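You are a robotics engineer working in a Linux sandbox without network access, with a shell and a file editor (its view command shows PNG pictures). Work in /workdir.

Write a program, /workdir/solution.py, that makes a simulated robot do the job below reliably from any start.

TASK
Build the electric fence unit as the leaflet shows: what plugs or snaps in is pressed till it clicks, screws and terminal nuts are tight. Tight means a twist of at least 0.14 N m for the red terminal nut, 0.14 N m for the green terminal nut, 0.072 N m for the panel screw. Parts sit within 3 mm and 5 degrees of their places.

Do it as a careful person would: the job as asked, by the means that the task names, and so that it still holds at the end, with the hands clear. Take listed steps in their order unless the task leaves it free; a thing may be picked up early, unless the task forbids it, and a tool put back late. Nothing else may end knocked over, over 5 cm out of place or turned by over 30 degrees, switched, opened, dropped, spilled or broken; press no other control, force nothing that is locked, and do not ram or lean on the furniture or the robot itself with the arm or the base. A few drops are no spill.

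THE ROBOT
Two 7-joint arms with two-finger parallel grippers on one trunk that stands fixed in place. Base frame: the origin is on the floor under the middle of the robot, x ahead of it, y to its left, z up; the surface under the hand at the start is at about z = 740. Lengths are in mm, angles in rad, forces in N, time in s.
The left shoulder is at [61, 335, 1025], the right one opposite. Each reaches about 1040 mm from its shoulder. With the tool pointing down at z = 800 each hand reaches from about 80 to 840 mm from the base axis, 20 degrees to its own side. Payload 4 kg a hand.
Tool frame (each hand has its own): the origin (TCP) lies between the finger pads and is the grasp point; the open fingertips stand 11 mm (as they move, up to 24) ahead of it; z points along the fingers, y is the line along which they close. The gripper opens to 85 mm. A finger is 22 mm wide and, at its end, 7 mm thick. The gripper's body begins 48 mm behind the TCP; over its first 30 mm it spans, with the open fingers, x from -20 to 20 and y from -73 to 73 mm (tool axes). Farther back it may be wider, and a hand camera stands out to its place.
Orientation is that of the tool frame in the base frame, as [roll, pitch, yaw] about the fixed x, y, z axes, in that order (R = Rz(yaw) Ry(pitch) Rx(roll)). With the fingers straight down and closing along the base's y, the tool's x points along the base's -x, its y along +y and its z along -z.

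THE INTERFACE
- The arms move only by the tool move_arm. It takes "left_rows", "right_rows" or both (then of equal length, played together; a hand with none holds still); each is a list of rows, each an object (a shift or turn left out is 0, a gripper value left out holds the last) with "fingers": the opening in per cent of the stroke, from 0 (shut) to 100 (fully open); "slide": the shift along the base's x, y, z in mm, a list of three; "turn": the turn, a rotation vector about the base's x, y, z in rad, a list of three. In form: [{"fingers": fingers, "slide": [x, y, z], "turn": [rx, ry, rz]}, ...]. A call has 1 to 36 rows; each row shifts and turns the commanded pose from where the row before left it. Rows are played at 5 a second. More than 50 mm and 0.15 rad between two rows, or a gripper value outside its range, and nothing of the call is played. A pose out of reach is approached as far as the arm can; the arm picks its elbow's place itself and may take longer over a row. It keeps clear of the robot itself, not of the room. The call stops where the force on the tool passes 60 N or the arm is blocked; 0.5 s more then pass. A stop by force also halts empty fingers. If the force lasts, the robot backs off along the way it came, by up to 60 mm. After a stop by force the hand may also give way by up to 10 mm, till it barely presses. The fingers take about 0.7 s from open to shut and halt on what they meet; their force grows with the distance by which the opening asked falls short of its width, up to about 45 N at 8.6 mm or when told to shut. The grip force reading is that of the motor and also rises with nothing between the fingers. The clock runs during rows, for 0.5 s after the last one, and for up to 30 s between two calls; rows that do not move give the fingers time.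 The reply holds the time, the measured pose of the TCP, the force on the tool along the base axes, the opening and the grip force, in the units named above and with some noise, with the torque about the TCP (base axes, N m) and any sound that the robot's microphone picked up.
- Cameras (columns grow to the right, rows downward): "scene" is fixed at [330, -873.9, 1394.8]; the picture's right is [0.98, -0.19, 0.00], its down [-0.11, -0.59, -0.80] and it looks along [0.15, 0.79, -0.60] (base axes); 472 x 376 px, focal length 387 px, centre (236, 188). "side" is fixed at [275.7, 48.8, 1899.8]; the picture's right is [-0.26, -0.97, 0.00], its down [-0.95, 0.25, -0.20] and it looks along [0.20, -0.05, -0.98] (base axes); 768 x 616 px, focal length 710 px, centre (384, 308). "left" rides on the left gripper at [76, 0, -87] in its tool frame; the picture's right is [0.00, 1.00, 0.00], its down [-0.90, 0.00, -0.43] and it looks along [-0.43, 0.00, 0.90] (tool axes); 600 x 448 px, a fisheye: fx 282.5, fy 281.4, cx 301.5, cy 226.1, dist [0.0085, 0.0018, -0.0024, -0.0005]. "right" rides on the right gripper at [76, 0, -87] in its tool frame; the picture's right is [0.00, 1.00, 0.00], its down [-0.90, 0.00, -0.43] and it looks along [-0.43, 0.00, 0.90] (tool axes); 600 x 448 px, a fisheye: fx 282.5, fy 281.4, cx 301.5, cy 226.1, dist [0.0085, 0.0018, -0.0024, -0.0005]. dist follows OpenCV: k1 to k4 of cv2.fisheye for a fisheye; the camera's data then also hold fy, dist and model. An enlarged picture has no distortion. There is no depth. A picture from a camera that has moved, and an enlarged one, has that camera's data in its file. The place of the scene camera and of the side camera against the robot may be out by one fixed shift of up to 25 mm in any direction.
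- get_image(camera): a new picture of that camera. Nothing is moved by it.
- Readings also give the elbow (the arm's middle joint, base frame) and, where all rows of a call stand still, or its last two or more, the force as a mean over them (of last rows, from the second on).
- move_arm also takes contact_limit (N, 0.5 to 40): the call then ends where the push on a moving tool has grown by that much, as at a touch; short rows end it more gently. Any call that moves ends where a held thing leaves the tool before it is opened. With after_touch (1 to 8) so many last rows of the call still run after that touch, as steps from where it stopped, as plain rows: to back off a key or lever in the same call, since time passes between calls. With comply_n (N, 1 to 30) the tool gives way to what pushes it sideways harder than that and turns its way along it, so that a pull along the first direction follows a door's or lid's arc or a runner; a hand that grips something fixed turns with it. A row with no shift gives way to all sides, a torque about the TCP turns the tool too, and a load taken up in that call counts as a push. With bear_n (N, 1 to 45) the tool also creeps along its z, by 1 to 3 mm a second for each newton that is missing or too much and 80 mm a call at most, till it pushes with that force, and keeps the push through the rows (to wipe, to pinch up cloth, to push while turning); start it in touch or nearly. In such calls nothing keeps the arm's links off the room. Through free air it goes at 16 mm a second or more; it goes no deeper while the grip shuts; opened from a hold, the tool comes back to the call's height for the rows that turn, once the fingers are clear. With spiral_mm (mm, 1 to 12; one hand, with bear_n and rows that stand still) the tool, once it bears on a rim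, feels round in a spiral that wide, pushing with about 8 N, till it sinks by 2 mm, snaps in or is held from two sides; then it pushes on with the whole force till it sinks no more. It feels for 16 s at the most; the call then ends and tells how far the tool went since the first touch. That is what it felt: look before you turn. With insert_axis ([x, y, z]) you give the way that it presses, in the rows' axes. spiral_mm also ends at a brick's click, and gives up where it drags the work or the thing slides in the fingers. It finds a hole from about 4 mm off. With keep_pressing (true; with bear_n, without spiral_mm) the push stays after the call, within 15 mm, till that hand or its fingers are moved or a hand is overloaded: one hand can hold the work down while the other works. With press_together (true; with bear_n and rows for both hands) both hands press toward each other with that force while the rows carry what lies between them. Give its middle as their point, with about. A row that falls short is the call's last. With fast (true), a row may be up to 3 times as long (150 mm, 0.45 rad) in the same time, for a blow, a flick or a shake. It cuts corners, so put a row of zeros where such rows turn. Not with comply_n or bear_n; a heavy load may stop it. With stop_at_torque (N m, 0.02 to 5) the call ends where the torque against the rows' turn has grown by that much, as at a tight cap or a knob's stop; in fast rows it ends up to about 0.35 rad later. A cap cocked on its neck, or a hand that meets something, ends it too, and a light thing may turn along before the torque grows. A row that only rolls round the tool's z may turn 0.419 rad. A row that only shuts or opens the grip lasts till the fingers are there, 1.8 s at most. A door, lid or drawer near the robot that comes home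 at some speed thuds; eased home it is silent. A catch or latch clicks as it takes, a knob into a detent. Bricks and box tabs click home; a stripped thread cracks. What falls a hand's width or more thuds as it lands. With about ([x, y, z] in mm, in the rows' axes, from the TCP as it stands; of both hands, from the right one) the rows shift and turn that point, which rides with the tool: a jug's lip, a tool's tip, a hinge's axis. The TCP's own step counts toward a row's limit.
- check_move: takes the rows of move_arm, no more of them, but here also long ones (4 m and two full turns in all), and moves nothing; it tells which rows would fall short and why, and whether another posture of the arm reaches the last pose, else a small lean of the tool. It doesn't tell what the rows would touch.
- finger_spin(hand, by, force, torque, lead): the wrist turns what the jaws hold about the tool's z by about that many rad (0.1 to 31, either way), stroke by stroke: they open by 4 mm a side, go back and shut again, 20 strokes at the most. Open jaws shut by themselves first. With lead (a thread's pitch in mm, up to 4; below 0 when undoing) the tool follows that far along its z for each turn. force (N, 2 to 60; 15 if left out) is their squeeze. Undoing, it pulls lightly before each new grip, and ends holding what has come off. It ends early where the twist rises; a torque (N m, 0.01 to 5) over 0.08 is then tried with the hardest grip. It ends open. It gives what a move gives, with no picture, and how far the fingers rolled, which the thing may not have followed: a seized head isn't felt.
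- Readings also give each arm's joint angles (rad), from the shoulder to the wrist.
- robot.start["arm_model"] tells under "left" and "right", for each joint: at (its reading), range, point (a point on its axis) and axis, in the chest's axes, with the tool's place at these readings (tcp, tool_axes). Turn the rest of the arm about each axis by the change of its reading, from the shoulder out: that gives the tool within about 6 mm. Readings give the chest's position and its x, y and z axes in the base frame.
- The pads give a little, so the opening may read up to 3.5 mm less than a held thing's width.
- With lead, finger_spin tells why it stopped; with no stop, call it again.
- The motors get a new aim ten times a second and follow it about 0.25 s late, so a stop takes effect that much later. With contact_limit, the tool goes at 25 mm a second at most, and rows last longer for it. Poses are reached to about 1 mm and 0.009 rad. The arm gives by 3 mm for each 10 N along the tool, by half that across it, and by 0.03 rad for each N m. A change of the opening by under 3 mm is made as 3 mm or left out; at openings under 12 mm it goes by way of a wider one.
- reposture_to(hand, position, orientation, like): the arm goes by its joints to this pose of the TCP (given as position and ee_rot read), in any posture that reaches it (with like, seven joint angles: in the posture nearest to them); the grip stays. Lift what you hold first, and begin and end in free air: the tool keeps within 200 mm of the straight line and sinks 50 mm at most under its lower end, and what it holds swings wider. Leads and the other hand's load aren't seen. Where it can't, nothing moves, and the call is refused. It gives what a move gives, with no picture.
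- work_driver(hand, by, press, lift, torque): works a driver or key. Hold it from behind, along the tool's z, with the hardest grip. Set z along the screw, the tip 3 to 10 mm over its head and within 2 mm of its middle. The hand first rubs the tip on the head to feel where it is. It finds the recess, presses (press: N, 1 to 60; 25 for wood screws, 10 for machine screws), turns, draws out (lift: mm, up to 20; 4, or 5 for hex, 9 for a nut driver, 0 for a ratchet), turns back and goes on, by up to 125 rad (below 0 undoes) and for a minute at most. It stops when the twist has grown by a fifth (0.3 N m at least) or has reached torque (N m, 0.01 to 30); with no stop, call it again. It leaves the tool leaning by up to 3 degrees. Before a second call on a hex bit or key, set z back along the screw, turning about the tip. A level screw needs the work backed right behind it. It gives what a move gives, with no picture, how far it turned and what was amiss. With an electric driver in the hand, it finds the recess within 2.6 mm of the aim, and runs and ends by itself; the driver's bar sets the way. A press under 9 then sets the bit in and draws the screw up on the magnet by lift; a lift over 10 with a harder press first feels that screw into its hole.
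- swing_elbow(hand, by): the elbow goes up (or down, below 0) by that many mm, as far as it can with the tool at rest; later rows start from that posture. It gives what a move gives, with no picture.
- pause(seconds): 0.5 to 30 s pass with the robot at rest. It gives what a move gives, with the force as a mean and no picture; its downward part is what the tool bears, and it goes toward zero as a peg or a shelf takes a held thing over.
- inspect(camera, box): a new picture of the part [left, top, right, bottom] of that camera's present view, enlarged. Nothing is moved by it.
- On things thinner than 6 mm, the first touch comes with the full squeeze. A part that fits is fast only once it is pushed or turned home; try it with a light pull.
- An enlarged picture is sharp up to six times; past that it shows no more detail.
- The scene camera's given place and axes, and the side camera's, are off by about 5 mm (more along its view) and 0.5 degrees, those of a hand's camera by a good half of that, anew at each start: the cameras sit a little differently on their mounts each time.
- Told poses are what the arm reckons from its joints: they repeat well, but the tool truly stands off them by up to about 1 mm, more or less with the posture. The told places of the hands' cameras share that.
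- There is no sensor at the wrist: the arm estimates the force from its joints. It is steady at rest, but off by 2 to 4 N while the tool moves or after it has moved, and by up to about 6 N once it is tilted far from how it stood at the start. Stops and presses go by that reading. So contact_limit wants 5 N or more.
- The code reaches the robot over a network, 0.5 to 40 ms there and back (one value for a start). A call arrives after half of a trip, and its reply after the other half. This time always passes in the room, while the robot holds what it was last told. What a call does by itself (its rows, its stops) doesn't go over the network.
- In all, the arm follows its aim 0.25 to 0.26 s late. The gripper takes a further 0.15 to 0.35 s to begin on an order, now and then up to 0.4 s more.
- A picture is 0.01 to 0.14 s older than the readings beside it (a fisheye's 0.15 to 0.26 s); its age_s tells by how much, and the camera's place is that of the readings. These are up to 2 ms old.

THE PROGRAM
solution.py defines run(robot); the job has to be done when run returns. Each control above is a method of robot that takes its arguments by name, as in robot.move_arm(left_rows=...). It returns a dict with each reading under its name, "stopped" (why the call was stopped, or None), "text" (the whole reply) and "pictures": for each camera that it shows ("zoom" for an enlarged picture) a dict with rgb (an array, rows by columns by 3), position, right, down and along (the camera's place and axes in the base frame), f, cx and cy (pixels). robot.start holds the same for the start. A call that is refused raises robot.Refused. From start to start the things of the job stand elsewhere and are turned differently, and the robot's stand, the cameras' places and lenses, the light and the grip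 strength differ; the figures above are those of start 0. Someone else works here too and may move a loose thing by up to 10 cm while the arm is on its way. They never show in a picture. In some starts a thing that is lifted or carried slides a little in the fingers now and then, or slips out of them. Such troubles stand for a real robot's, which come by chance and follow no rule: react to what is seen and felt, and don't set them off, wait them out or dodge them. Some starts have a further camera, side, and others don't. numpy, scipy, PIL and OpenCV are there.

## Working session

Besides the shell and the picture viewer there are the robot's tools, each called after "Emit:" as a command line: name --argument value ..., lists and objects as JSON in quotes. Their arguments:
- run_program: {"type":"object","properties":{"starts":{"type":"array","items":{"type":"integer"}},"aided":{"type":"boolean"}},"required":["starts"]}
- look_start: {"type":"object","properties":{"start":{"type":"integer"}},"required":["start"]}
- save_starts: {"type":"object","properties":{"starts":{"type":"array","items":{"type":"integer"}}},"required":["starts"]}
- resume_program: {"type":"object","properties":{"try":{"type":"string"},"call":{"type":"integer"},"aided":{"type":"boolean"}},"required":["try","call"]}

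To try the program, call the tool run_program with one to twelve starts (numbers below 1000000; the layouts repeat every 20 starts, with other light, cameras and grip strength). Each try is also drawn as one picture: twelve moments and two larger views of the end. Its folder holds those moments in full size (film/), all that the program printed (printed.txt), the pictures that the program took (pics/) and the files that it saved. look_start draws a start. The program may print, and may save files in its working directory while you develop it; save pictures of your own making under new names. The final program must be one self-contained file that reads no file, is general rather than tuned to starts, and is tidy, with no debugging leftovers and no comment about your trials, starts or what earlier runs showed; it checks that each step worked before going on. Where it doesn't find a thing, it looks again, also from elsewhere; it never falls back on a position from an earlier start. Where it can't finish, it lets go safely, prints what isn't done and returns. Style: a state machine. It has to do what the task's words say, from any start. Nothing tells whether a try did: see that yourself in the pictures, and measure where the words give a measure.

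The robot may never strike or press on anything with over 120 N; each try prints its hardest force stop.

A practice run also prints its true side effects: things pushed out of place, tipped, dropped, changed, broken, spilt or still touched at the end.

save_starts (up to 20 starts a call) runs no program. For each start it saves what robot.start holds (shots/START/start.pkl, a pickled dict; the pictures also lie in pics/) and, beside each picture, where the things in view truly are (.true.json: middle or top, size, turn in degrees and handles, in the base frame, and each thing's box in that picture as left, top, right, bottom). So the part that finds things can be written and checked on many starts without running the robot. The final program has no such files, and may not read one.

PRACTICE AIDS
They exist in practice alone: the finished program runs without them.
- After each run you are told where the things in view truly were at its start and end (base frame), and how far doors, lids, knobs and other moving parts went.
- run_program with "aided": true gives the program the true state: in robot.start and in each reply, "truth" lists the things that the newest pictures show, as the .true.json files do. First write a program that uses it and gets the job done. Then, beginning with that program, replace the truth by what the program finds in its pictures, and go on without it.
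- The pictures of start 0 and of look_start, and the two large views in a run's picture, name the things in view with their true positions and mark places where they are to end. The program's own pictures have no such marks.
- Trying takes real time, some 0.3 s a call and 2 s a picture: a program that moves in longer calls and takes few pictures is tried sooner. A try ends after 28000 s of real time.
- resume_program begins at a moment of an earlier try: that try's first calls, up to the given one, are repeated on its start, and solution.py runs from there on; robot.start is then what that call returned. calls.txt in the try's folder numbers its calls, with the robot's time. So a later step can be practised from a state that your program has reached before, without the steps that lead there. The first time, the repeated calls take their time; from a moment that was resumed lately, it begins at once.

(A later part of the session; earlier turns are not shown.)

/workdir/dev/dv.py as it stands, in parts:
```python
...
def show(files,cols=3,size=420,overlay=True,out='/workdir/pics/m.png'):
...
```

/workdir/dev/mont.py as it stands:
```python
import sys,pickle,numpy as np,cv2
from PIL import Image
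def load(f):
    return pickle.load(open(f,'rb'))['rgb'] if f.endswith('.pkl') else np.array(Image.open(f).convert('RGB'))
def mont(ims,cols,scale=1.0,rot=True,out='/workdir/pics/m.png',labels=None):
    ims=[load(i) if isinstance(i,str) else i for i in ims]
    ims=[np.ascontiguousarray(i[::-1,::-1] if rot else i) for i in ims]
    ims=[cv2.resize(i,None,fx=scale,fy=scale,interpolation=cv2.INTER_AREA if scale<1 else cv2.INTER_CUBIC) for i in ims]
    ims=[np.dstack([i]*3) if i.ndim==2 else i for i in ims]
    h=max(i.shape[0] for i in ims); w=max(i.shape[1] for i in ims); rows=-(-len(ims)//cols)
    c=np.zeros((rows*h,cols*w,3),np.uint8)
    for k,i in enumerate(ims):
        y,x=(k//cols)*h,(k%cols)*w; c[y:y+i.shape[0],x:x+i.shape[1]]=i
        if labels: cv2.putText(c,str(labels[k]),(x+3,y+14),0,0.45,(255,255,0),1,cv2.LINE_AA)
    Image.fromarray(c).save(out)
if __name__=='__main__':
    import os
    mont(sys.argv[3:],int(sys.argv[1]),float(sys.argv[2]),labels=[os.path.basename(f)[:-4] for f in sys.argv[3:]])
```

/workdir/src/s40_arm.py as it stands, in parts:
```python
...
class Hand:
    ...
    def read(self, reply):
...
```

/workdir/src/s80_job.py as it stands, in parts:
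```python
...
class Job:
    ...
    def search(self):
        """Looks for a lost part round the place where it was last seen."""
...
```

```bash
cd /workdir && python3 - <<'EOF'
import glob,re,collections
rows=collections.defaultdict(list)
for r in sorted(glob.glob('runs/02[458]_*')):
    try: L=open(r+'/log.txt').read().split('\n')
    except: continue
    cur=None
    for l in L:
        if ' == ' in l:
            m=re.match(r'(\d+) == (\w+) (.*?)( \[|$)',l)
            if m and m[2]=='insert': cur=[r[-2:]]; rows[m[3]].append(cur)
            else: cur=None
        elif cur is not None:
            if 'since the first touch' in l: cur.append('S'+re.search(r"first touch': (\[.*?\])",l)[1])
            elif l.startswith('     '): pass
            else: cur.append(re.sub(r'^\d+ +','',l).replace('pressed','P').replace('touch','t').replace('  ',' '))
for k,v in rows.items():
    print('==',k)
    for c in v:
        if k in('transformer','capacitor','battery','siren','board') and len(c)<=3 and 'True' in ' '.join(c): continue
        print('  ',' | '.join(c))
EOF
```

```text
== transformer
   20 | t 14.8 False | S[1.7, -1.4, -15.6] | P -0.7 0 [ 1.75 -1.14 -0.68]
== capacitor
   68 | t 0.7 False
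   78 | t 0.0 False | P 0 -0.2 0 [ 0.26 0.06 -0.15]
== battery
   20 | t 14.4 False | S[0.5, 3.0, -15.4] | P -1.6 0 [ 1.31 3.11 -1.56]
   23 | t 12.8 False | S[-1.1, 2.7, 0.1] | P -1.1 0 [-1.55 4.5 -1.14]
   30 | t 14.6 False | S[-0.9, 1.3, -15.4] | P -1.3 0 [ 0.33 0.93 -1.28]
== board
   66 | t 6.2 False | S[-6.1, -1.9, -6.8] | P 2.5 -0.7 0 [-5.67 -1.93 -0.71]
   72 | t 6.0 False | S[-0.9, -2.0, -6.8] | P 2.5 -1.4 0 [-1.17 -2.1 -1.41]
   82 | t 5.7 False | S[1.7, -1.2, -8.1] | P 2.5 -2.8 0 [ 2.72 -2.01 -2.76]
== siren
   20 | t 5.9 False | S[-0.3, -0.8, 0.0] | P -7.2 0 [-0.34 -0.58 -7.22]
   33 | t 6.2 False | S[-0.8, -0.3, -12.9] | P -7.1 0 [-0.56 0.45 -7.09]
   68 | t 6.0 False | SETBACK the siren has left the fingers
   81 | t 6.4 False | S[-1.9, -0.5, -11.9] | P 2.5 -6.5 0 [-0.36 0.05 -6.52]
== relay
   20 | t 6.5 False | S[-1.2, 0.2, -5.9] | P 0.2 1 [-0.83 1.11 0.19]
   23 | t 3.3 False | S[-1.6, 0.1, -0.1] | P 3.2 0 [-1.33 1.34 3.21] | S[-0.1, 5.7, -0.2] | P 2.6 0 [-0.43 7.94 2.61]
   23 | t 0.2 True | P 0.0 0 [0.28 0.75 0.01] | P -2.9 0 [ 0.58 1.45 -2.89]
   23 | t -3.3 True | P -3.5 0 [ 1.82 0.78 -3.54] | P -6.8 0 [ 2.12 1.68 -6.84] | SETBACK the relay does not go into its seat
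   30 | t 6.7 False | S[0.8, 0.8, -6.0] | P 0.2 1 [ 1.02 -0.04 0.15]
   33 | t 6.1 False | S[0.9, -1.2, -2.0] | P -0.4 1 [ 0.51 -0.71 -0.4 ]
   36 | t 6.0 False | S[1.2, 1.4, -2.5] | P -0.4 1 [ 1.13 1.84 -0.45]
   39 | t 6.4 False | S[0.1, 1.4, -5.8] | P 0.2 1 [0.86 0.49 0.19]
   69 | t 6.6 False | S[-1.8, -1.1, -2.2] | P 2.5 0.2 1 [-1.73 -0.28 0.23]
   71 | t 6.6 False | S[-0.5, 1.3, -2.3] | P 2.5 -0.1 1 [ 0.91 2.34 -0.14]
   72 | t -3.9 True | P 0 -9.4 0 [ 3.2  2.32 -9.45]
   72 | t -2.1 True
   72 | t -2.9 True
   72 | t -0.7 True
   72 | t -0.9 True
   72 | t -3.4 True | P 0 -10.8 0 [ 2.92  0.02 -10.76]
   72 | t 8.9 False
   72 | t -2.8 True | P 0 -12.2 0 [ 1.24 -0.5 -12.22]
   74 | t 6.8 False | S[-0.8, 0.6, -6.0] | P 2.5 0.2 1 [0.49 1.53 0.23]
   77 | t -0.7 True
   77 | t 6.2 False | S[0.7, 0.8, -5.9] | P 2.5 -0.1 1 [ 0.83 0.57 -0.06]
   78 | t 6.3 False | S[0.5, 1.8, -5.8] | P 2.5 0.1 1 [0.45 1.44 0.08]
   81 | t 8.8 False | S[-0.3, -0.3, -2.5] | P 2.5 1.8 1 [0.31 1.19 1.76]
== red fuse
   20 | t 6.2 False | S[-1.8, 0.0, -1.8] | P -0.5 1 [-0.63 1.  -0.5 ]
   30 | t 6.8 False | S[-1.8, -0.3, -2.5] | P -2.0 1 [-2.11 -0.51 -2.02]
   33 | t 5.8 False | S[-1.0, -0.3, -7.2] | P -2.2 1 [ 1.04 0.31 -2.24]
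   36 | t 6.2 False | S[-1.0, -0.4, -7.2] | P -2.0 1 [ 0.22 -0.17 -1.95]
   39 | t 5.2 False | S[-1.4, 2.1, -2.5] | P -2.0 1 [-0.23 1.74 -1.96]
   69 | t 6.0 False | S[-0.2, 1.0, -7.2] | P 2.5 -2.1 1 [ 0.47 1.33 -2.09]
   71 | t 6.7 False | S[-0.1, 0.5, -2.2] | P 2.5 -0.6 1 [ 1.09 0.51 -0.56]
   72 | t 5.0 False | S[-10.3, -3.9, -6.8] | P 2.5 -2.7 0 [-9.73 -2.76 -2.68]
   74 | t 5.6 False | S[-2.4, 4.2, -4.5] | P 2.5 -2.8 0 [-0.6  6.52 -2.76]
   74 | t -3.5 True | P 0 -9.2 0 [ 0.62 0.26 -9.18]
   77 | t 7.6 False | S[-0.1, -0.6, -2.1] | P 2.5 0.2 1 [ 0.76 -1.73 0.16]
   78 | t 5.6 False | S[0.3, 0.6, -0.8] | P 2.5 -2.4 1 [ 0.87 2.02 -2.36]
   81 | t 5.5 False | S[-0.9, -0.1, -7.4] | P 2.5 -2.6 1 [ 1.54 0.93 -2.65]
== yellow fuse
   20 | t 6.4 False | S[-0.8, -1.1, -1.8] | P -0.5 1 [-1.13 -0.29 -0.48]
   30 | t 6.6 False | S[1.3, 1.3, -7.1] | P -1.2 1 [ 1.91 1.77 -1.2 ]
   33 | t 6.3 False | S[-1.4, 0.8, -2.2] | P -2.2 1 [-0.61 3.8 -2.19]
   36 | t 6.1 False | S[-0.9, 0.9, -6.8] | P -1.3 1 [ 0.28 1.29 -1.3 ]
   39 | t 6.0 False | S[0.6, 1.4, -2.6] | P -3.0 1 [ 1.1 -2.47 -2.99]
   69 | t 7.1 False | S[-0.7, -0.1, -8.8] | P 2.5 -2.5 1 [ 0.63 -0.27 -2.49]
   71 | t 5.9 False | S[-1.3, -0.8, -2.2] | P 2.5 -2.8 1 [-1.16 -0.2 -2.8 ]
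   77 | t 6.2 False | S[0.4, 1.6, -2.7] | P 2.5 -4.4 1 [ 0.87 0.05 -4.43]
   78 | t 6.4 False | S[-0.1, 0.0, -2.3] | P 2.5 -2.3 1 [ 0.4  1.35 -2.28]
   81 | t 6.1 False | S[-0.9, -1.1, -2.1] | P 2.5 -3.2 1 [-0.77 0.28 -3.21]
== panel
   20 | t 0.4 False | P 0.3 0 [ 0.44 -0.28 0.3 ]
   30 | t 0.5 False
   30 | t -0.3 False | P -0.3 0 [ 0.55 -0.19 -0.34]
   33 | t 0.2 False | P 0.1 0 [ 0.34 -0.28 0.05]
   36 | t -0.0 False | P -0.1 0 [-0.09 0.35 -0.1 ]
   39 | t 5.8 False | S[0.9, 0.7, -0.6] | P 5.1 0 [1.91 2.64 5.14] | S[-1.6, 0.7, -0.2] | P 4.9 0 [0.81 2.94 4.94]
   39 | t 5.4 False | S[-1.1, 1.9, -1.7] | P 3.5 0 [-0.75 3.08 3.51] | S[0.4, -0.9, -1.0] | P 2.4 0 [-0.55 2.28 2.41]
   69 | t 3.3 False | P 0 2.5 0 [0.44 1.48 2.48]
   71 | t 0.0 False | P 0 -0.1 0 [-0.07 0.29 -0.08]
   77 | t 0.3 True
   77 | t 0.2 True | P 0 0.2 0 [0.28 0.1 0.15]
   78 | t 0.4 True | P 0 0.4 0 [0.41 0.21 0.37]
   81 | t -0.0 True | P 0 -0.0 0 [ 1.51 0.76 -0.02]
== screw
   20 | t 0.4 True | P 0.4 0 [-0.68 0.24 0.4 ]
   20 | t 0.5 True | P 0.5 0 [0.84 0.19 0.53]
   30 | t 0.2 True | P 0.1 0 [-0.17 -0.53 0.08]
   30 | t 9.8 False | S[1.2, 1.2, -2.5] | P 7.7 0 [0.56 1.77 7.67] | S[-1.4, 1.8, -6.2] | P 1.3 0 [-0.74 3.37 1.27]
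   33 | t 0.2 True | P 0.2 0 [-0.53 0.6  0.21]
   33 | t -0.2 True
   33 | t 1.5 False | P 0.0 0 [ 0.3 -0.06 0. ]
   36 | t 0.8 False | P 0.8 0 [ 0.02 -0.38 0.81]
   36 | t 1.2 False | P 1.1 0 [ 0.07 -0.  1.15]
   39 | t 0.9 True | P 0.9 0 [ 0.31 -0.32 0.89]
   39 | t 1.2 False | P 1.2 0 [0.69 0.2 1.18]
   69 | t 0.7 True | P 0 0.7 0 [0.09 0.41 0.7 ]
   69 | t 0.7 False | P 0 0.7 0 [0.17 0.86 0.71]
   71 | t 0.7 False | P 0 0.7 0 [0.61 0.11 0.65]
   71 | t -1.0 True
   71 | t -0.7 True
   71 | t -0.8 False | P 0 -0.9 0 [ 0.35 0.08 -0.93]
   77 | t 0.7 False | P 0 0.7 0 [-0.04 -0.55 0.7 ]
   77 | t 0.9 False | P 0 0.9 0 [-0.19 0.05 0.94]
   78 | t 0.7 False | P 0 0.7 0 [ 0.21 -0.41 0.73]
   78 | t 1.1 False | P 0 1.1 0 [0.19 0.15 1.13]
   81 | t 0.4 True | P 0 0.3 0 [0.67 0.79 0.32]
   81 | t 4.7 False | S[0.7, 0.6, -4.5] | P 2.5 0.2 0 [1.3 1.05 0.18]
== red rocker
   20 | t 1.9 False | P 0.6 1 [0.09 0.65 0.61]
   33 | t 0.8 True | P -0.5 1 [-0.12 -0.53 -0.55]
   36 | t 2.5 False | P 0.5 1 [0.92 0.81 0.47]
   39 | t 0.1 True
   39 | t 2.2 False | P 0.9 1 [ 0.65 -0.61 0.88]
   69 | t 3.9 False | P 0 2.2 1 [ 0.46 -0.11 2.2 ]
   71 | t 1.6 True | P 0 0.1 1 [-0.16 0.25 0.1 ]
   77 | t -0.5 True
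   77 | t 1.7 True | P 0 -0.1 1 [ 0.05 -0.44 -0.11]
   78 | t 2.6 False | P 0 1.3 1 [-0.26 -0.68 1.28]
== black rocker
   20 | t -1.0 True
   20 | t 1.5 False | P 0.2 1 [ 0.27 -0.14 0.24]
   20 | t 1.7 False | P 0.4 1 [-0.08 0.12 0.43]
   20 | t 1.2 True | P 0.0 1 [0.16 0.17 0.01]
   33 | t 1.8 False | P 0.0 1 [0.27 0.42 0.04]
   33 | t 2.1 False | P 0.5 1 [-0.03 0.44 0.45]
   33 | t 1.2 False | P -0.4 1 [ 0.2  0.  -0.43]
   36 | t 1.5 False | P -0.3 1 [ 0.19 -0.33 -0.26]
   36 | t 2.1 False | P 0.2 1 [ 0.26 -0.3  0.17]
   36 | t -1.5 True
   36 | t 2.7 False | P 0.9 1 [0.21 1.06 0.88]
   39 | t 0.1 False
   39 | t 2.0 False | P 0.9 1 [0.4 0.26 0.92]
   39 | t 2.9 False | P 1.6 1 [-0.04 -0.19 1.59]
   39 | t 3.4 False | S[-2.9, 0.1, 0.2] | P 3.2 0 [-2.58 0.22 3.15] | S[2.3, -0.3, 0.4] | P 3.3 0 [-0.18 0.02 3.25]
   39 | t 3.7 False | S[-2.2, 0.2, 0.0] | P 2.3 1 [-1.74 1.92 2.29]
   69 | t -0.6 True
   69 | t 2.6 False | P 0 1.1 1 [ 0.41 -0.72 1.08]
   69 | t 0.7 True | P 0 -0.2 0 [ 0.46 0.36 -0.23]
   69 | t 1.8 False | P 0 0.3 1 [-0.05 -0.27 0.3 ]
   71 | t 1.3 False | P 0 -0.1 1 [ 0.04 -0.25 -0.1 ]
   71 | t 3.3 False | P 0 1.8 1 [-0.  1.32 1.8 ]
   71 | t 2.2 False | P 0 1.0 1 [-0.12 0.  0.98]
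   77 | t -0.7 True
   77 | t 2.0 False | P 0 0.5 1 [-0.15 -0.64 0.48]
   77 | t -0.2 False
   77 | t 6.5 False | P 0 4.7 1 [-0.06 -0.54 4.71]
   77 | t 26.7 False
   77 | t 26.9 False
   77 | t 27.0 False | SETBACK the black rocker does not go into its seat
   78 | t 2.4 False | P 0 1.2 1 [ 0.28 -0.68 1.24]
   78 | t 1.4 False | P 0 0.1 1 [0.12 0.08 0.12]
   78 | t 2.1 False | P 0 0.6 1 [0.31 0.31 0.63]
== knob
   20 | t 1.8 False | P 0.4 1 [0.11 0.46 0.42]
   33 | t 1.4 False | P -4.7 1 [ 1.13 1.49 -4.68]
   36 | t 1.7 False | P -5.4 1 [ 1.52 1.74 -5.43]
   39 | t 1.7 False | P -1.3 1 [ 1.07 0.8 -1.32]
   69 | t 1.7 True | P 0 -6.0 1 [ 2.16 1.29 -6.03]
   71 | t 2.1 False | P 0 -4.6 1 [ 1.53 1.12 -4.64]
   78 | t 2.2 False | P 0 -2.5 1 [ 1.53 1.42 -2.55]
== lamp
   20 | t 0.5 False | P -0.6 1 [-0.64 -0.38 -0.57]
   33 | t 0.6 False | P -1.1 1 [-0.13 0.39 -1.07]
   36 | t 10.4 False | S[-2.0, -1.9, -10.9] | P -0.6 1 [-2.04 -1.04 -0.55]
   39 | t 1.7 False | P 0.4 1 [0.74 0.45 0.44]
   69 | t -1.3 True
   69 | t 10.4 False | S[-0.5, 0.6, -0.1] | P 2.5 -1.1 1 [ 0.35 0.46 -1.14]
   71 | t 10.6 False | S[0.1, 0.3, -10.8] | P 2.5 -0.4 1 [-0.43 0.02 -0.37]
   78 | t -0.0 True | P 0 -1.2 1 [-0.7 -0.35 -1.24]
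== display
   20 | t 1.9 False | P 0.4 1 [-0.03 -0.2  0.44]
   33 | t 1.5 False | P 0.3 1 [0.14 0.04 0.27]
   36 | t 2.1 False | P 0.6 1 [ 0.52 -0.49 0.59]
   39 | t 2.1 False | P 0.6 1 [ 0.58 -0.47 0.61]
   69 | t -0.2 True
   69 | t 1.8 False | P 0 0.6 1 [0.33 0.04 0.64]
   71 | t 2.2 False | P 0 0.8 0 [0.48 0.56 0.79]
   78 | t 2.1 False | P 0 0.9 1 [ 0.05 -0.42 0.86]
== red nut
   20 | t -1.0 True | P -1.0 0 [ 0.06 -0.09 -1.02]
   33 | t -1.2 True | P -1.2 0 [ 0.06 0.14 -1.16]
   36 | t 6.7 False | S[-0.4, 0.2, -7.4] | P -0.9 0 [-0.29 0.4 -0.87]
   39 | t -0.4 True | P -0.5 0 [-0.26 0.2 -0.45]
   69 | t 0.1 False | P 0 0.1 0 [ 0.4 -0.01 0.1 ]
   71 | t -1.3 True | P 0 -1.3 0 [-0.27 -0.01 -1.32]
   78 | t -0.5 True | P 0 -0.5 0 [ 0.26 0.07 -0.54]
== green nut
   20 | t 0.2 False | P 0.1 0 [-0.09 0.04 0.1 ]
   33 | t -0.1 True | P -0.1 0 [ 0.32 -0.38 -0.13]
   36 | t -0.9 True | P -0.9 0 [-0.78 0.14 -0.94]
   39 | t -0.0 True | P -0.0 0 [-0.5  0.32 -0.02]
   69 | t -0.2 True | P 0 -0.2 0 [ 0.28 0.12 -0.25]
   71 | t -0.3 True | P 0 -0.3 0 [-0.02 -0.34 -0.35]
   78 | t -0.1 True | P 0 -0.1 0 [ 0.09 0.03 -0.1 ]
```

```bash
cd /workdir/dev && python3 -c "
from dv import *
import glob,PIL.Image
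fs=[]
for s in (69,71,78):
    fs+=[sorted(glob.glob(f'/workdir/runs/028_start{s}/v*_verify_{n}.vw'))[0] for n in ('panel','screw','knob')]+[sorted(glob.glob(f'/workdir/runs/028_start{s}/v*_parent_greennut.vw'))[-2]]
show(fs,4,450,False)
"
```

```text
(no output)
```

View /workdir/pics/m.png

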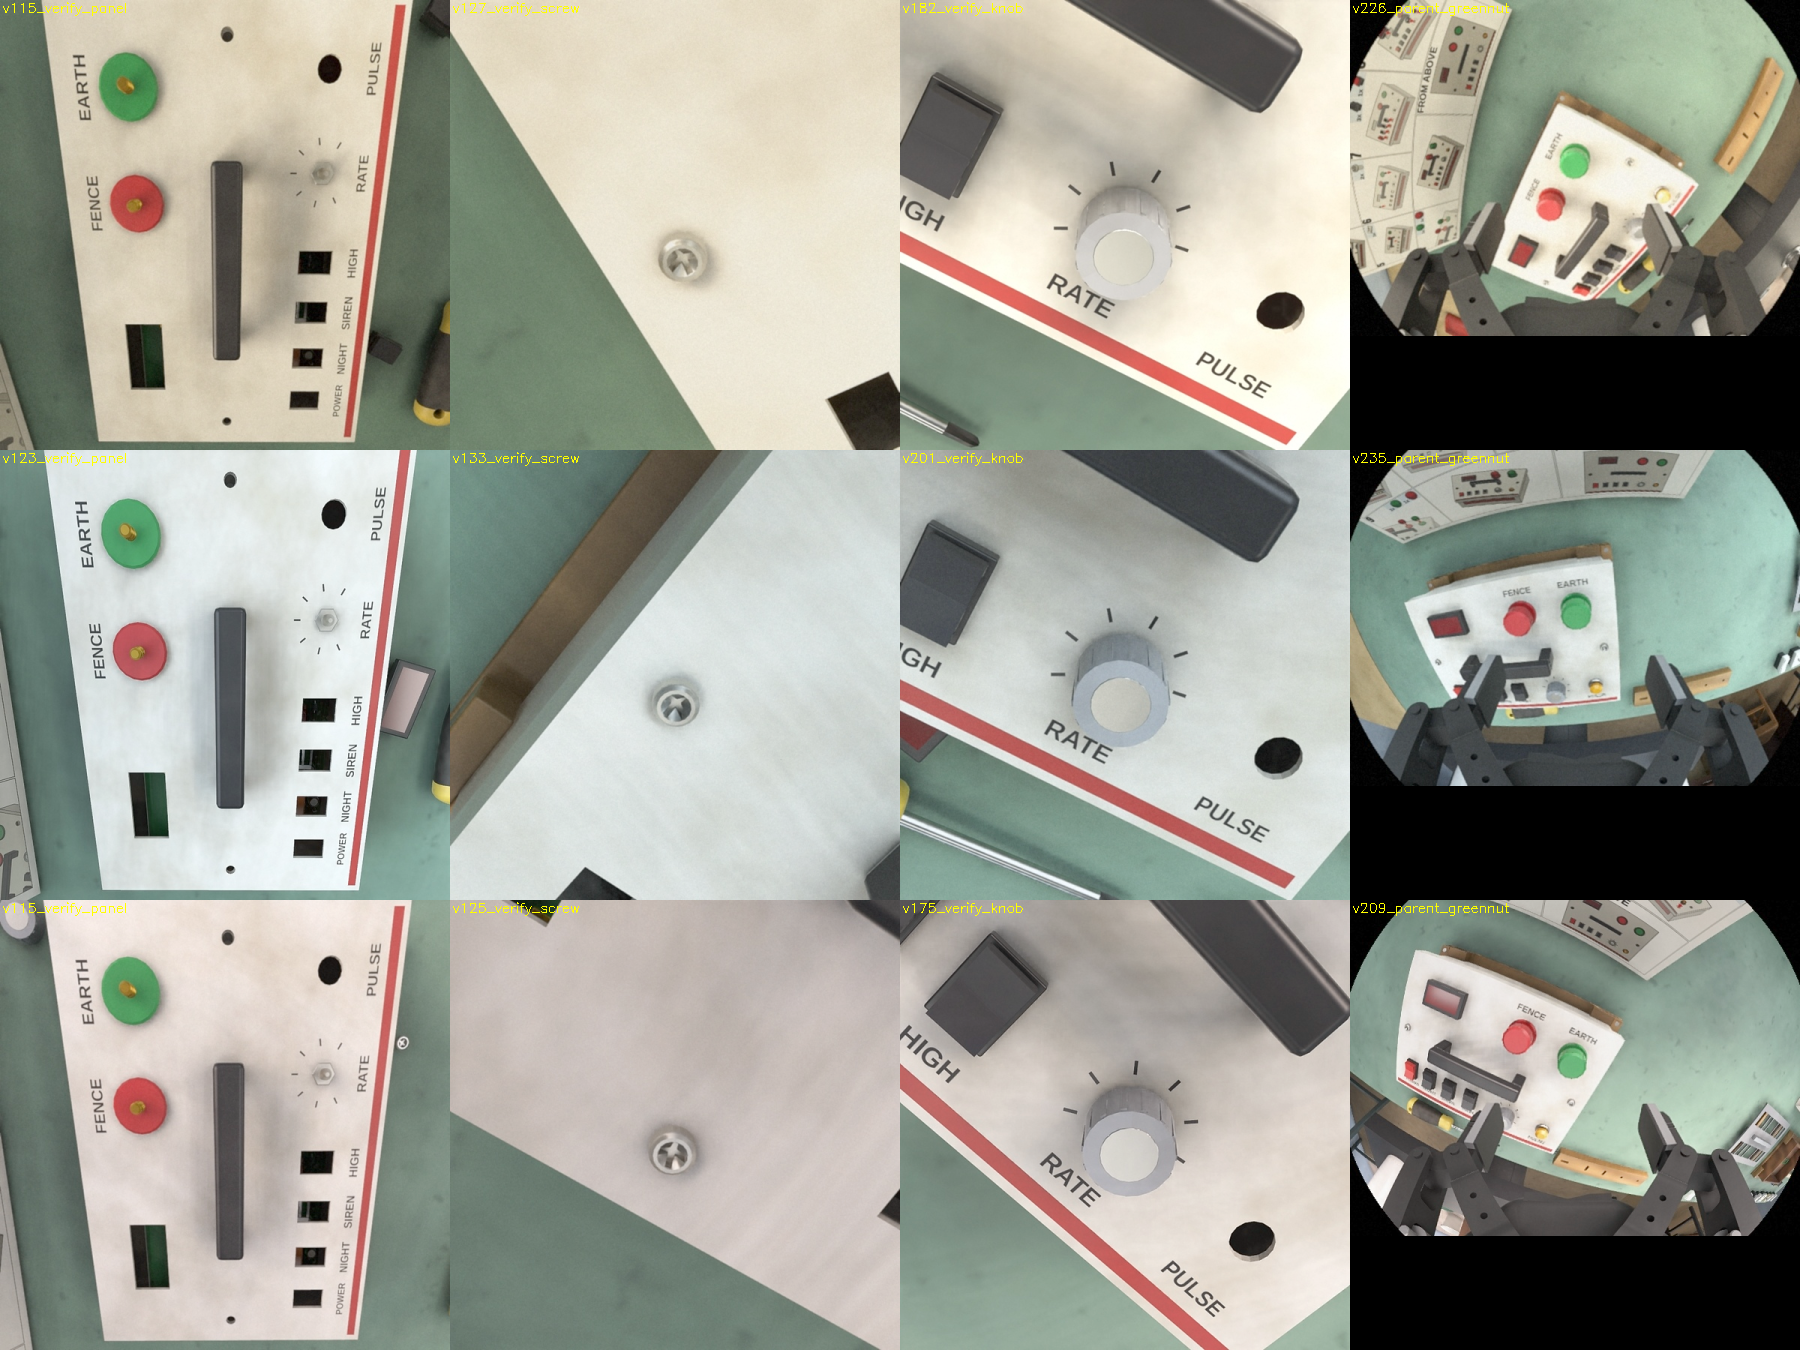

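```bash
cd /workdir && python3 - <<'EOF'
import glob,re,collections,numpy as np
np.set_printoptions(precision=1,suppress=True,linewidth=200)
fin=[];n=0
for r in sorted(glob.glob('runs/028_*')):
    L=open(r+'/log.txt').read().split('\n')
    pos=lambda l:np.array([float(x) for x in re.search(r'\[(.*?)\]',l)[1].split()])
    for i,l in enumerate(L):
        if '== align' in l:
            j=i+1;seq=[]
            while ' == ' not in L[j]:
                if L[j].startswith('      ~'): seq.append(pos(L[j])); hand=L[j].split()[1]; q=re.search(r'q \[(.*?)\]',L[j])[1]
                j+=1
            if 'insert' not in L[j]: continue
            k=j+1;last=None;home=None;touch=None
            while ' == ' not in L[k]:
                if L[k].startswith('      ~'):
                    last=pos(L[k]); touch=last if touch is None else touch
                elif 'pressed' in L[k]: home=last-pos(L[k]); break
                k+=1
            if home is None: continue
            e=[(s-home)[:2] for s in seq]; fin.append(np.r_[e[-1],(touch-home)[:2],len(e)-1])
            if n<45 and len(e)>3: print(r[-2:],hand,l.split('align')[1][:12].ljust(12),*e,'touch',(touch-home)[:2]); n+=1
fin=np.array(fin); print(len(fin),fin.mean(0),fin.std(0)*10, np.bincount(fin[:,4].astype(int)))
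EOF
grep -h "  verify" runs/02[458]_*/log.txt | python3 -c "
import sys,re,collections
d=collections.defaultdict(list)
for l in sys.stdin:
    m=re.match(r'\d+ +verify (.*?) \[(.*?)\] \[(.*?)\] (.*)',l); d[m[1]].append((float(m[4]),max(abs(float(x)) for x in m[2].split()),max(abs(float(x)) for x in m[3].split())))
for k,v in d.items(): print(k,sorted(v)[:5],'maxshift',sorted(x[1] for x in v)[-4:])
"
```

```text
66 l  battery     [ 0.6 -0.2] [0.  0.8] [ 0.5 -0.7] [-1.   0.1] touch [ 0.7 -0. ]
66 l  board       [-0.4  2.5] [0.5 0.6] [-0.3 -0.5] [ 0.1 -0.1] touch [0.2 0.2]
68 r  transformer [-0.8 -0. ] [0.7 0.4] [-0.5 -0.1] [ 0.5 -0.2] touch [ 0.2 -0.4]
68 l  capacitor   [-0.1 -0.6] [-0.1  0.7] [0.2 0.5] [-0.4 -0.9] touch [ 0.5 -0.3]
69 r  transformer [ 0.8 -0.3] [ 0.4 -0.1] [-0.4 -0.3] [-0.   0.1] touch [0.3 0.1]
69 r  relay       [-1.1 -1.9] [-0.1  0.5] [ 0.8 -0.2] [-0.5  0.6] touch [-0.2  0.4]
69 r  red fuse    [ 0.6 -0.6] [-0.4  0.9] [ 0.2 -1. ] [0.1 0.6] touch [ 0.5 -0.3]
69 r  yellow fuse [ 0.  -0.4] [-0.6  0.1] [ 0.4 -0.1] [-0.4  0.5] touch [ 1.  -0.4]
69 l  panel       [0.9 1.6] [-0.5 -0.3] [0.  0.1] [0.5 0.3] touch [0.2 1.4]
69 l  screw       [ 0.1 -1.7] [ 0.2 -0.2] [-0.5  0.5] [0.4 0.1] touch [0.1 0.4]
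69 r  screw       [-0.1  0.6] [ 0.7 -0.1] [-0.5 -0.2] [-0.1  0.3] touch [0.1 0.9]
69 l  red rocker  [1.6 1.8] [-0.1 -0.4] [-0.5  0.9] [-0.1 -0.1] touch [ 0.7 -0.2]
69 l  black rocke [0.4 1. ] [-0.4 -0.8] [0.1 0.4] [ 0.7 -0. ] touch [0.1 0.2]
69 r  black rocke [-0.9  1.2] [ 0.2 -0.2] [-0.6  0.1] [ 0.6 -0.3] touch [0.6 0.4]
69 r  knob        [0.2 0.1] [0.4 0.3] [-0.7 -0. ] [ 0.5 -0.2] touch [0.9 0.5]
69 r  lamp        [-0.4  0.1] [0.5 0.1] [-0.  -0.5] [-0.2  0.4] touch [0.5 0.2]
69 l  display     [ 0.2 -1.4] [-0.3  0.6] [0.5 0.1] [-0.4 -0.6] touch [0.4 0.4]
69 r  green nut   [0.7 1.7] [-0.6  0.2] [ 0.7 -0.1] [-0.4 -0.1] touch [0.3 0.1]
71 r  transformer [-1.1 -0.3] [ 0.2 -0.3] [-0.2 -0.1] [-0.1 -0.2] touch [ 0.6 -0. ]
71 l  battery     [0.4 1.5] [ 0.4 -1.1] [0.2 0.6] [0.  0.5] touch [0.  0.3]
71 r  relay       [ 0.3 -0.1] [-0.9 -0.5] [ 0.5 -0.1] [0.6 0.1] touch [-0.6  0.7]
71 r  red fuse    [ 0.4 -0.1] [ 0.1 -0.1] [-0.  -0.3] [-0.3  0.3] touch [0.7 0.3]
71 l  panel       [ 0.9 -0.5] [-0.1 -0.2] [-0.1  0.3] [ 0.  -0.1] touch [-0.2  0.2]
71 r  screw       [0.8 0.1] [0.5 0.3] [-0.6 -0.4] [ 0.2 -0.2] touch [0.5 0.2]
71 r  screw       [ 0.4 -1.2] [-0.5  0.5] [0.6 0.2] [-0.5 -0.5] touch [0.4 0.1]
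71 r  red rocker  [-0.6 -1.2] [0.4 0.1] [-0.1  0.8] [ 0.  -0.8] touch [0.4 0.3]
71 r  black rocke [ 0.6 -0.6] [-0.4  0.3] [0.2 0.2] [0.3 0.2] touch [ 0.2 -0.1]
71 r  black rocke [ 0.1 -0.6] [0.3 0.1] [-0.4 -0.4] [0.6 0.2] touch [-0.   0.4]
71 r  knob        [-0.7  0.4] [-0.5  0.2] [ 0.5 -0.1] [-0.1  0.1] touch [0.2 0.4]
71 r  lamp        [-0.6  0.6] [-0.3  0.3] [ 0.8 -0.5] [-0.3  0.2] touch [-0.5 -0.3]
71 r  red nut     [ 0.2 -0.1] [0.  0.3] [-1.   0.1] [0.  0.1] touch [-0.3  0.1]
71 r  green nut   [-0.5 -0.4] [ 0.7 -0.4] [-0.5  0.1] [0.4 0.4] touch [-0.  -0.3]
72 l  capacitor   [-0.9 -0.4] [-0.2  0.5] [-0.5 -0. ] [ 0.6 -0.3] touch [-0.1  0.6]
72 l  battery     [0.9 0.8] [0.1 0.6] [-0.2 -0.1] [ 0.  -0.1] touch [0.6 0.1]
72 l  board       [-0.9  2.9] [-0.2  0.9] [ 0.2 -0.6] [ 0.  -0.3] touch [-0.2 -0.4]
72 l  relay       [-3.4  2. ] [0.  0.3] [ 0.1 -0.3] [-0.6  0.3] touch [0.2 0.1]
74 l  board       [0.5 0.1] [-0.8 -0.2] [0.  0.1] [0.1 0.1] touch [-0.1  0.2]
74 r  relay       [-1.3  0.4] [-0.  -0.3] [0.2 0.2] [-0.4 -0.1] touch [-0.  0.]
74 r  red fuse    [ 0.9 -0.3] [-0.7  0.3] [0.2 0.4] [ 0.  -0.8] touch [0.9 0.1]
74 r  red fuse    [1.  0.1] [ 1.  -0.2] [-0.6 -0.3] [0.3 0.7] touch [-0.1 -0.4]
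77 l  battery     [-0.6  0.4] [ 0.3 -0.2] [-0.2 -0.1] [-0.6  0.4] touch [ 0.8 -0.1]
77 l  board       [ 0.2 -1.3] [0.1 0.6] [-0.5 -0.4] [0.3 0.5] touch [ 0.5 -1.1]
77 l  red fuse    [0.1 1.6] [-0.  -0.5] [0.4 0.1] [-0.8  0.1] touch [ 1.  -0.4]
77 l  yellow fuse [-0.3  0.6] [-0. -0.] [0.8 0.3] [-0.3 -0.2] touch [ 0.1 -0.2]
77 l  panel       [-1.2 -0.4] [-0.7  0.3] [0.9 0.3] [-0.4 -0.7] touch [0.3 0.1]
104 [-0.  -0.   0.3  0.1  2.5] [3.5 3.2 3.5 3.9 7.8] [ 1 16 12 75]
transformer [(0.7, 1.03, 0.29), (0.75, 0.75, 0.2), (0.77, 0.15, 0.44), (0.77, 0.44, 0.39), (0.77, 0.57, 0.11)] maxshift [1.03, 1.18, 1.46, 1.56]
capacitor [(0.75, 1.3, 1.06), (0.79, 1.4, 0.32), (0.81, 1.33, 0.81), (0.82, 0.82, 0.56), (0.84, 1.17, 0.55)] maxshift [1.3, 1.33, 1.4, 1.65]
battery [(0.82, 0.36, 0.41), (0.88, 0.37, 0.13), (0.9, 0.5, 0.3), (0.9, 0.73, 0.53), (0.9, 0.77, 0.17)] maxshift [0.9, 1.13, 2.03, 2.97]
board [(0.27, 5.4, 1.6), (0.28, 6.38, 2.25), (0.29, 6.27, 0.81), (0.31, 1.65, 1.38), (0.32, 5.67, 2.31)] maxshift [5.95, 5.97, 6.27, 6.38]
siren [(0.92, 0.52, 0.26), (0.92, 0.97, 0.13), (0.93, 0.91, 0.16), (0.95, 0.62, 0.16), (0.95, 0.99, 0.16)] maxshift [0.97, 0.97, 0.99, 1.11]
relay [(0.35, 4.03, 0.22), (0.83, 0.34, 0.25), (0.84, 0.19, 0.4), (0.9, 0.32, 0.48), (0.92, 0.28, 0.33)] maxshift [0.33, 0.34, 0.36, 4.03]
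red fuse [(0.81, 0.66, 0.11), (0.82, 1.04, 1.56), (0.86, 0.49, 0.65), (0.86, 0.73, 0.67), (0.9, 0.4, 0.13)] maxshift [0.66, 0.66, 0.73, 1.04]
yellow fuse [(0.81, 0.68, 0.32), (0.82, 0.85, 0.21), (0.84, 0.15, 0.29), (0.84, 0.54, 0.29), (0.85, 0.39, 0.22)] maxshift [0.68, 0.79, 0.85, 0.9]
panel [(0.87, 0.31, 0.09), (0.9, 0.3, 0.12), (0.9, 0.93, 0.53), (0.9, 1.4, 0.3), (0.9, 2.31, 0.16)] maxshift [0.93, 0.96, 1.4, 2.31]
screw [(0.74, 0.65, 0.05), (0.79, 1.67, 0.08), (0.84, 0.97, 0.09), (0.88, 2.8, 0.07), (0.89, 2.76, 0.07)] maxshift [1.79, 2.44, 2.76, 2.8]
red rocker [(0.84, 0.37, 0.26), (0.91, 0.29, 0.26), (0.94, 0.21, 0.18), (0.94, 0.22, 0.18), (0.96, 0.27, 0.36)] maxshift [0.27, 0.29, 0.37, 0.38]
black rocker [(0.77, 0.31, 0.32), (0.77, 0.37, 0.44), (0.8, 0.25, 0.67), (0.8, 0.34, 0.51), (0.8, 2.05, 0.76)] maxshift [0.44, 0.77, 1.32, 2.05]
knob [(0.77, 0.19, 0.47), (0.78, 0.15, 0.28), (0.81, 0.23, 0.25), (0.85, 0.27, 0.28), (0.86, 0.25, 0.15)] maxshift [0.23, 0.25, 0.27, 0.3]
lamp [(0.85, 0.08, 0.18), (0.86, 0.04, 0.17), (0.87, 0.03, 0.18), (0.87, 0.05, 0.05), (0.89, 0.07, 0.13)] maxshift [0.04, 0.05, 0.07, 0.08]
display [(0.97, 0.36, 0.17), (0.97, 0.85, 0.29), (0.98, 2.96, 0.57), (0.99, 0.18, 0.65), (0.99, 0.41, 0.34)] maxshift [0.51, 0.85, 2.45, 2.96]
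red nut [(0.45, 3.24, 0.23), (0.6, 1.68, 0.41), (0.61, 1.22, 0.48), (0.73, 0.75, 0.2), (0.82, 0.54, 0.15)] maxshift [0.75, 1.22, 1.68, 3.24]
green nut [(0.52, 0.75, 0.25), (0.53, 1.62, 0.35), (0.57, 0.98, 0.29), (0.82, 0.77, 0.38), (0.83, 0.38, 0.12)] maxshift [0.75, 0.77, 0.98, 1.62]
```

```bash
cd /workdir && grep -n -B7 -A3 "arm was blocked\|is blocked" runs/028_start74/log.txt | cut -c1-300 | head -90; grep -c "blocked" runs/02*/log.txt | grep -v ':0'
```

```text
70-      ~138.9 r [ 882.9 -520.5  845.1] F [-1.5 -0.4  1.7] w 52.4 tw -0.3 q [-0.3  1.2 -0.4  0.6  0.6  0.9 -0.5] 
71-      ~140.3 r [ 881.9 -520.1  845.5] F [-0.3 -0.4  1.3] w 52.4 tw -0.3 q [-0.3  1.2 -0.4  0.6  0.6  0.9 -0.5] 
72-      ~143.2 r [ 882.1 -519.9  800.9] F [-0.1 -1.8  1.7] w 52.0 tw -0.3 q [-0.3  1.2 -0.3  0.7  0.6  0.8 -0.5] 
73-143 == take transformer
74-      ~145.1 r [ 881.9 -519.8  800.6] F [ 0.  -1.8  1.8] w 44.0 tw -0.3 q [-0.3  1.2 -0.3  0.7  0.6  0.8 -0.5] 
75-      ~147.0 r [ 881.6 -519.7  818.9] F [-0.9 -0.1 -4.6] w 44.0 tw -0.3 q [-0.3  1.2 -0.4  0.6  0.6  0.8 -0.5] 
76-147 == carry transformer
77:      ~148.8 r [ 872.6 -516.5  849. ] F [-1.2 -0.2 -4.2] w 44.0 tw -0.3 q [-0.3  1.2 -0.4  0.5  0.5  1.  -0.4] {'stopped': 'stopped in row 3 (right hand): the arm was blocked; the commanded pose is now the measured one', 'stops so far': 1, 'stopped in row 3 (right hand)': 'the arm was blocked; th
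78:149 SETBACK the right hand was stopped: stopped in row 3 (right hand): the arm was blocked; the commanded pose is now the measured one
79-149 == recover transformer
80-      ~150.2 r [ 873.8 -517.7  857. ] F [-0.3  1.  -4.4] w 44.0 tw -0.3 q [-0.3  1.2 -0.4  0.5  0.5  1.  -0.4] {'stops so far': 1}
81-150 == put_back transformer
--
116-      ~181.8 r [ 882.6 -521.2  846.3] F [-1.7 -1.   0.9] w 52.4 tw -0.3 q [-0.3  1.2 -0.3  0.6  0.5  0.9 -0.5] {'stops so far': 1}
117-      ~183.2 r [ 883.4 -520.7  845.6] F [-1.9 -1.2  1.6] w 52.4 tw -0.3 q [-0.3  1.2 -0.3  0.6  0.5  0.9 -0.5] {'stops so far': 1}
118-      ~186.1 r [ 883.5 -520.8  801.3] F [-0.5 -1.3  0.1] w 52.4 tw -0.3 q [-0.3  1.2 -0.3  0.6  0.6  0.8 -0.5] {'stops so far': 1}
119-186 == take transformer
120-      ~187.8 r [ 883.5 -520.9  801.7] F [-0.7 -1.4  0.2] w 44.0 tw -0.3 q [-0.3  1.2 -0.3  0.6  0.6  0.8 -0.5] {'stops so far': 1}
121-      ~189.7 r [ 883.7 -521.3  824.3] F [-1.4 -1.9 -4.8] w 44.0 tw -0.3 q [-0.3  1.2 -0.3  0.6  0.6  0.8 -0.5] {'stops so far': 1}
122-190 == carry transformer
123:      ~191.5 r [ 875.  -518.5  853.6] F [-0.4 -1.  -5.7] w 44.0 tw -0.3 q [-0.3  1.2 -0.3  0.5  0.5  1.  -0.4] {'stopped': 'stopped in row 3 (right hand): the arm was blocked; the commanded pose is now the measured one', 'stops so far': 2, 'stopped in row 3 (right hand)': 'the arm was blocked; t
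124:192 SETBACK the right hand was stopped: stopped in row 3 (right hand): the arm was blocked; the commanded pose is now the measured one
125-192 == recover transformer
126-      ~192.8 r [ 874.9 -518.9  853.6] F [-0.9  0.  -4.6] w 44.0 tw -0.3 q [-0.3  1.2 -0.3  0.5  0.5  1.  -0.4] {'stops so far': 2}
127-193 == put_back transformer
128:      ~194.5 r [ 880.  -518.6  814.3] F [ 0.7 -1.2 -5. ] w 44.0 tw -0.3 q [-0.3  1.2 -0.3  0.6  0.5  0.8 -0.5] {'stopped': 'stopped in row 3 (right hand): the arm was blocked; the commanded pose is now the measured one', 'stops so far': 3, 'stopped in row 3 (right hand)': 'the arm was blocked; t
129:194 SETBACK the right hand was stopped: stopped in row 3 (right hand): the arm was blocked; the commanded pose is now the measured one
130-194 == recover transformer
131-      ~196.6 r [ 879.8 -519.2  812.2] F [ 0.4 -1.8 -5.2] w 44.0 tw -0.3 q [-0.3  1.2 -0.3  0.6  0.5  0.8 -0.5] {'stops so far': 3}
132-197 == put_back transformer
runs/028_start74/log.txt:6
```

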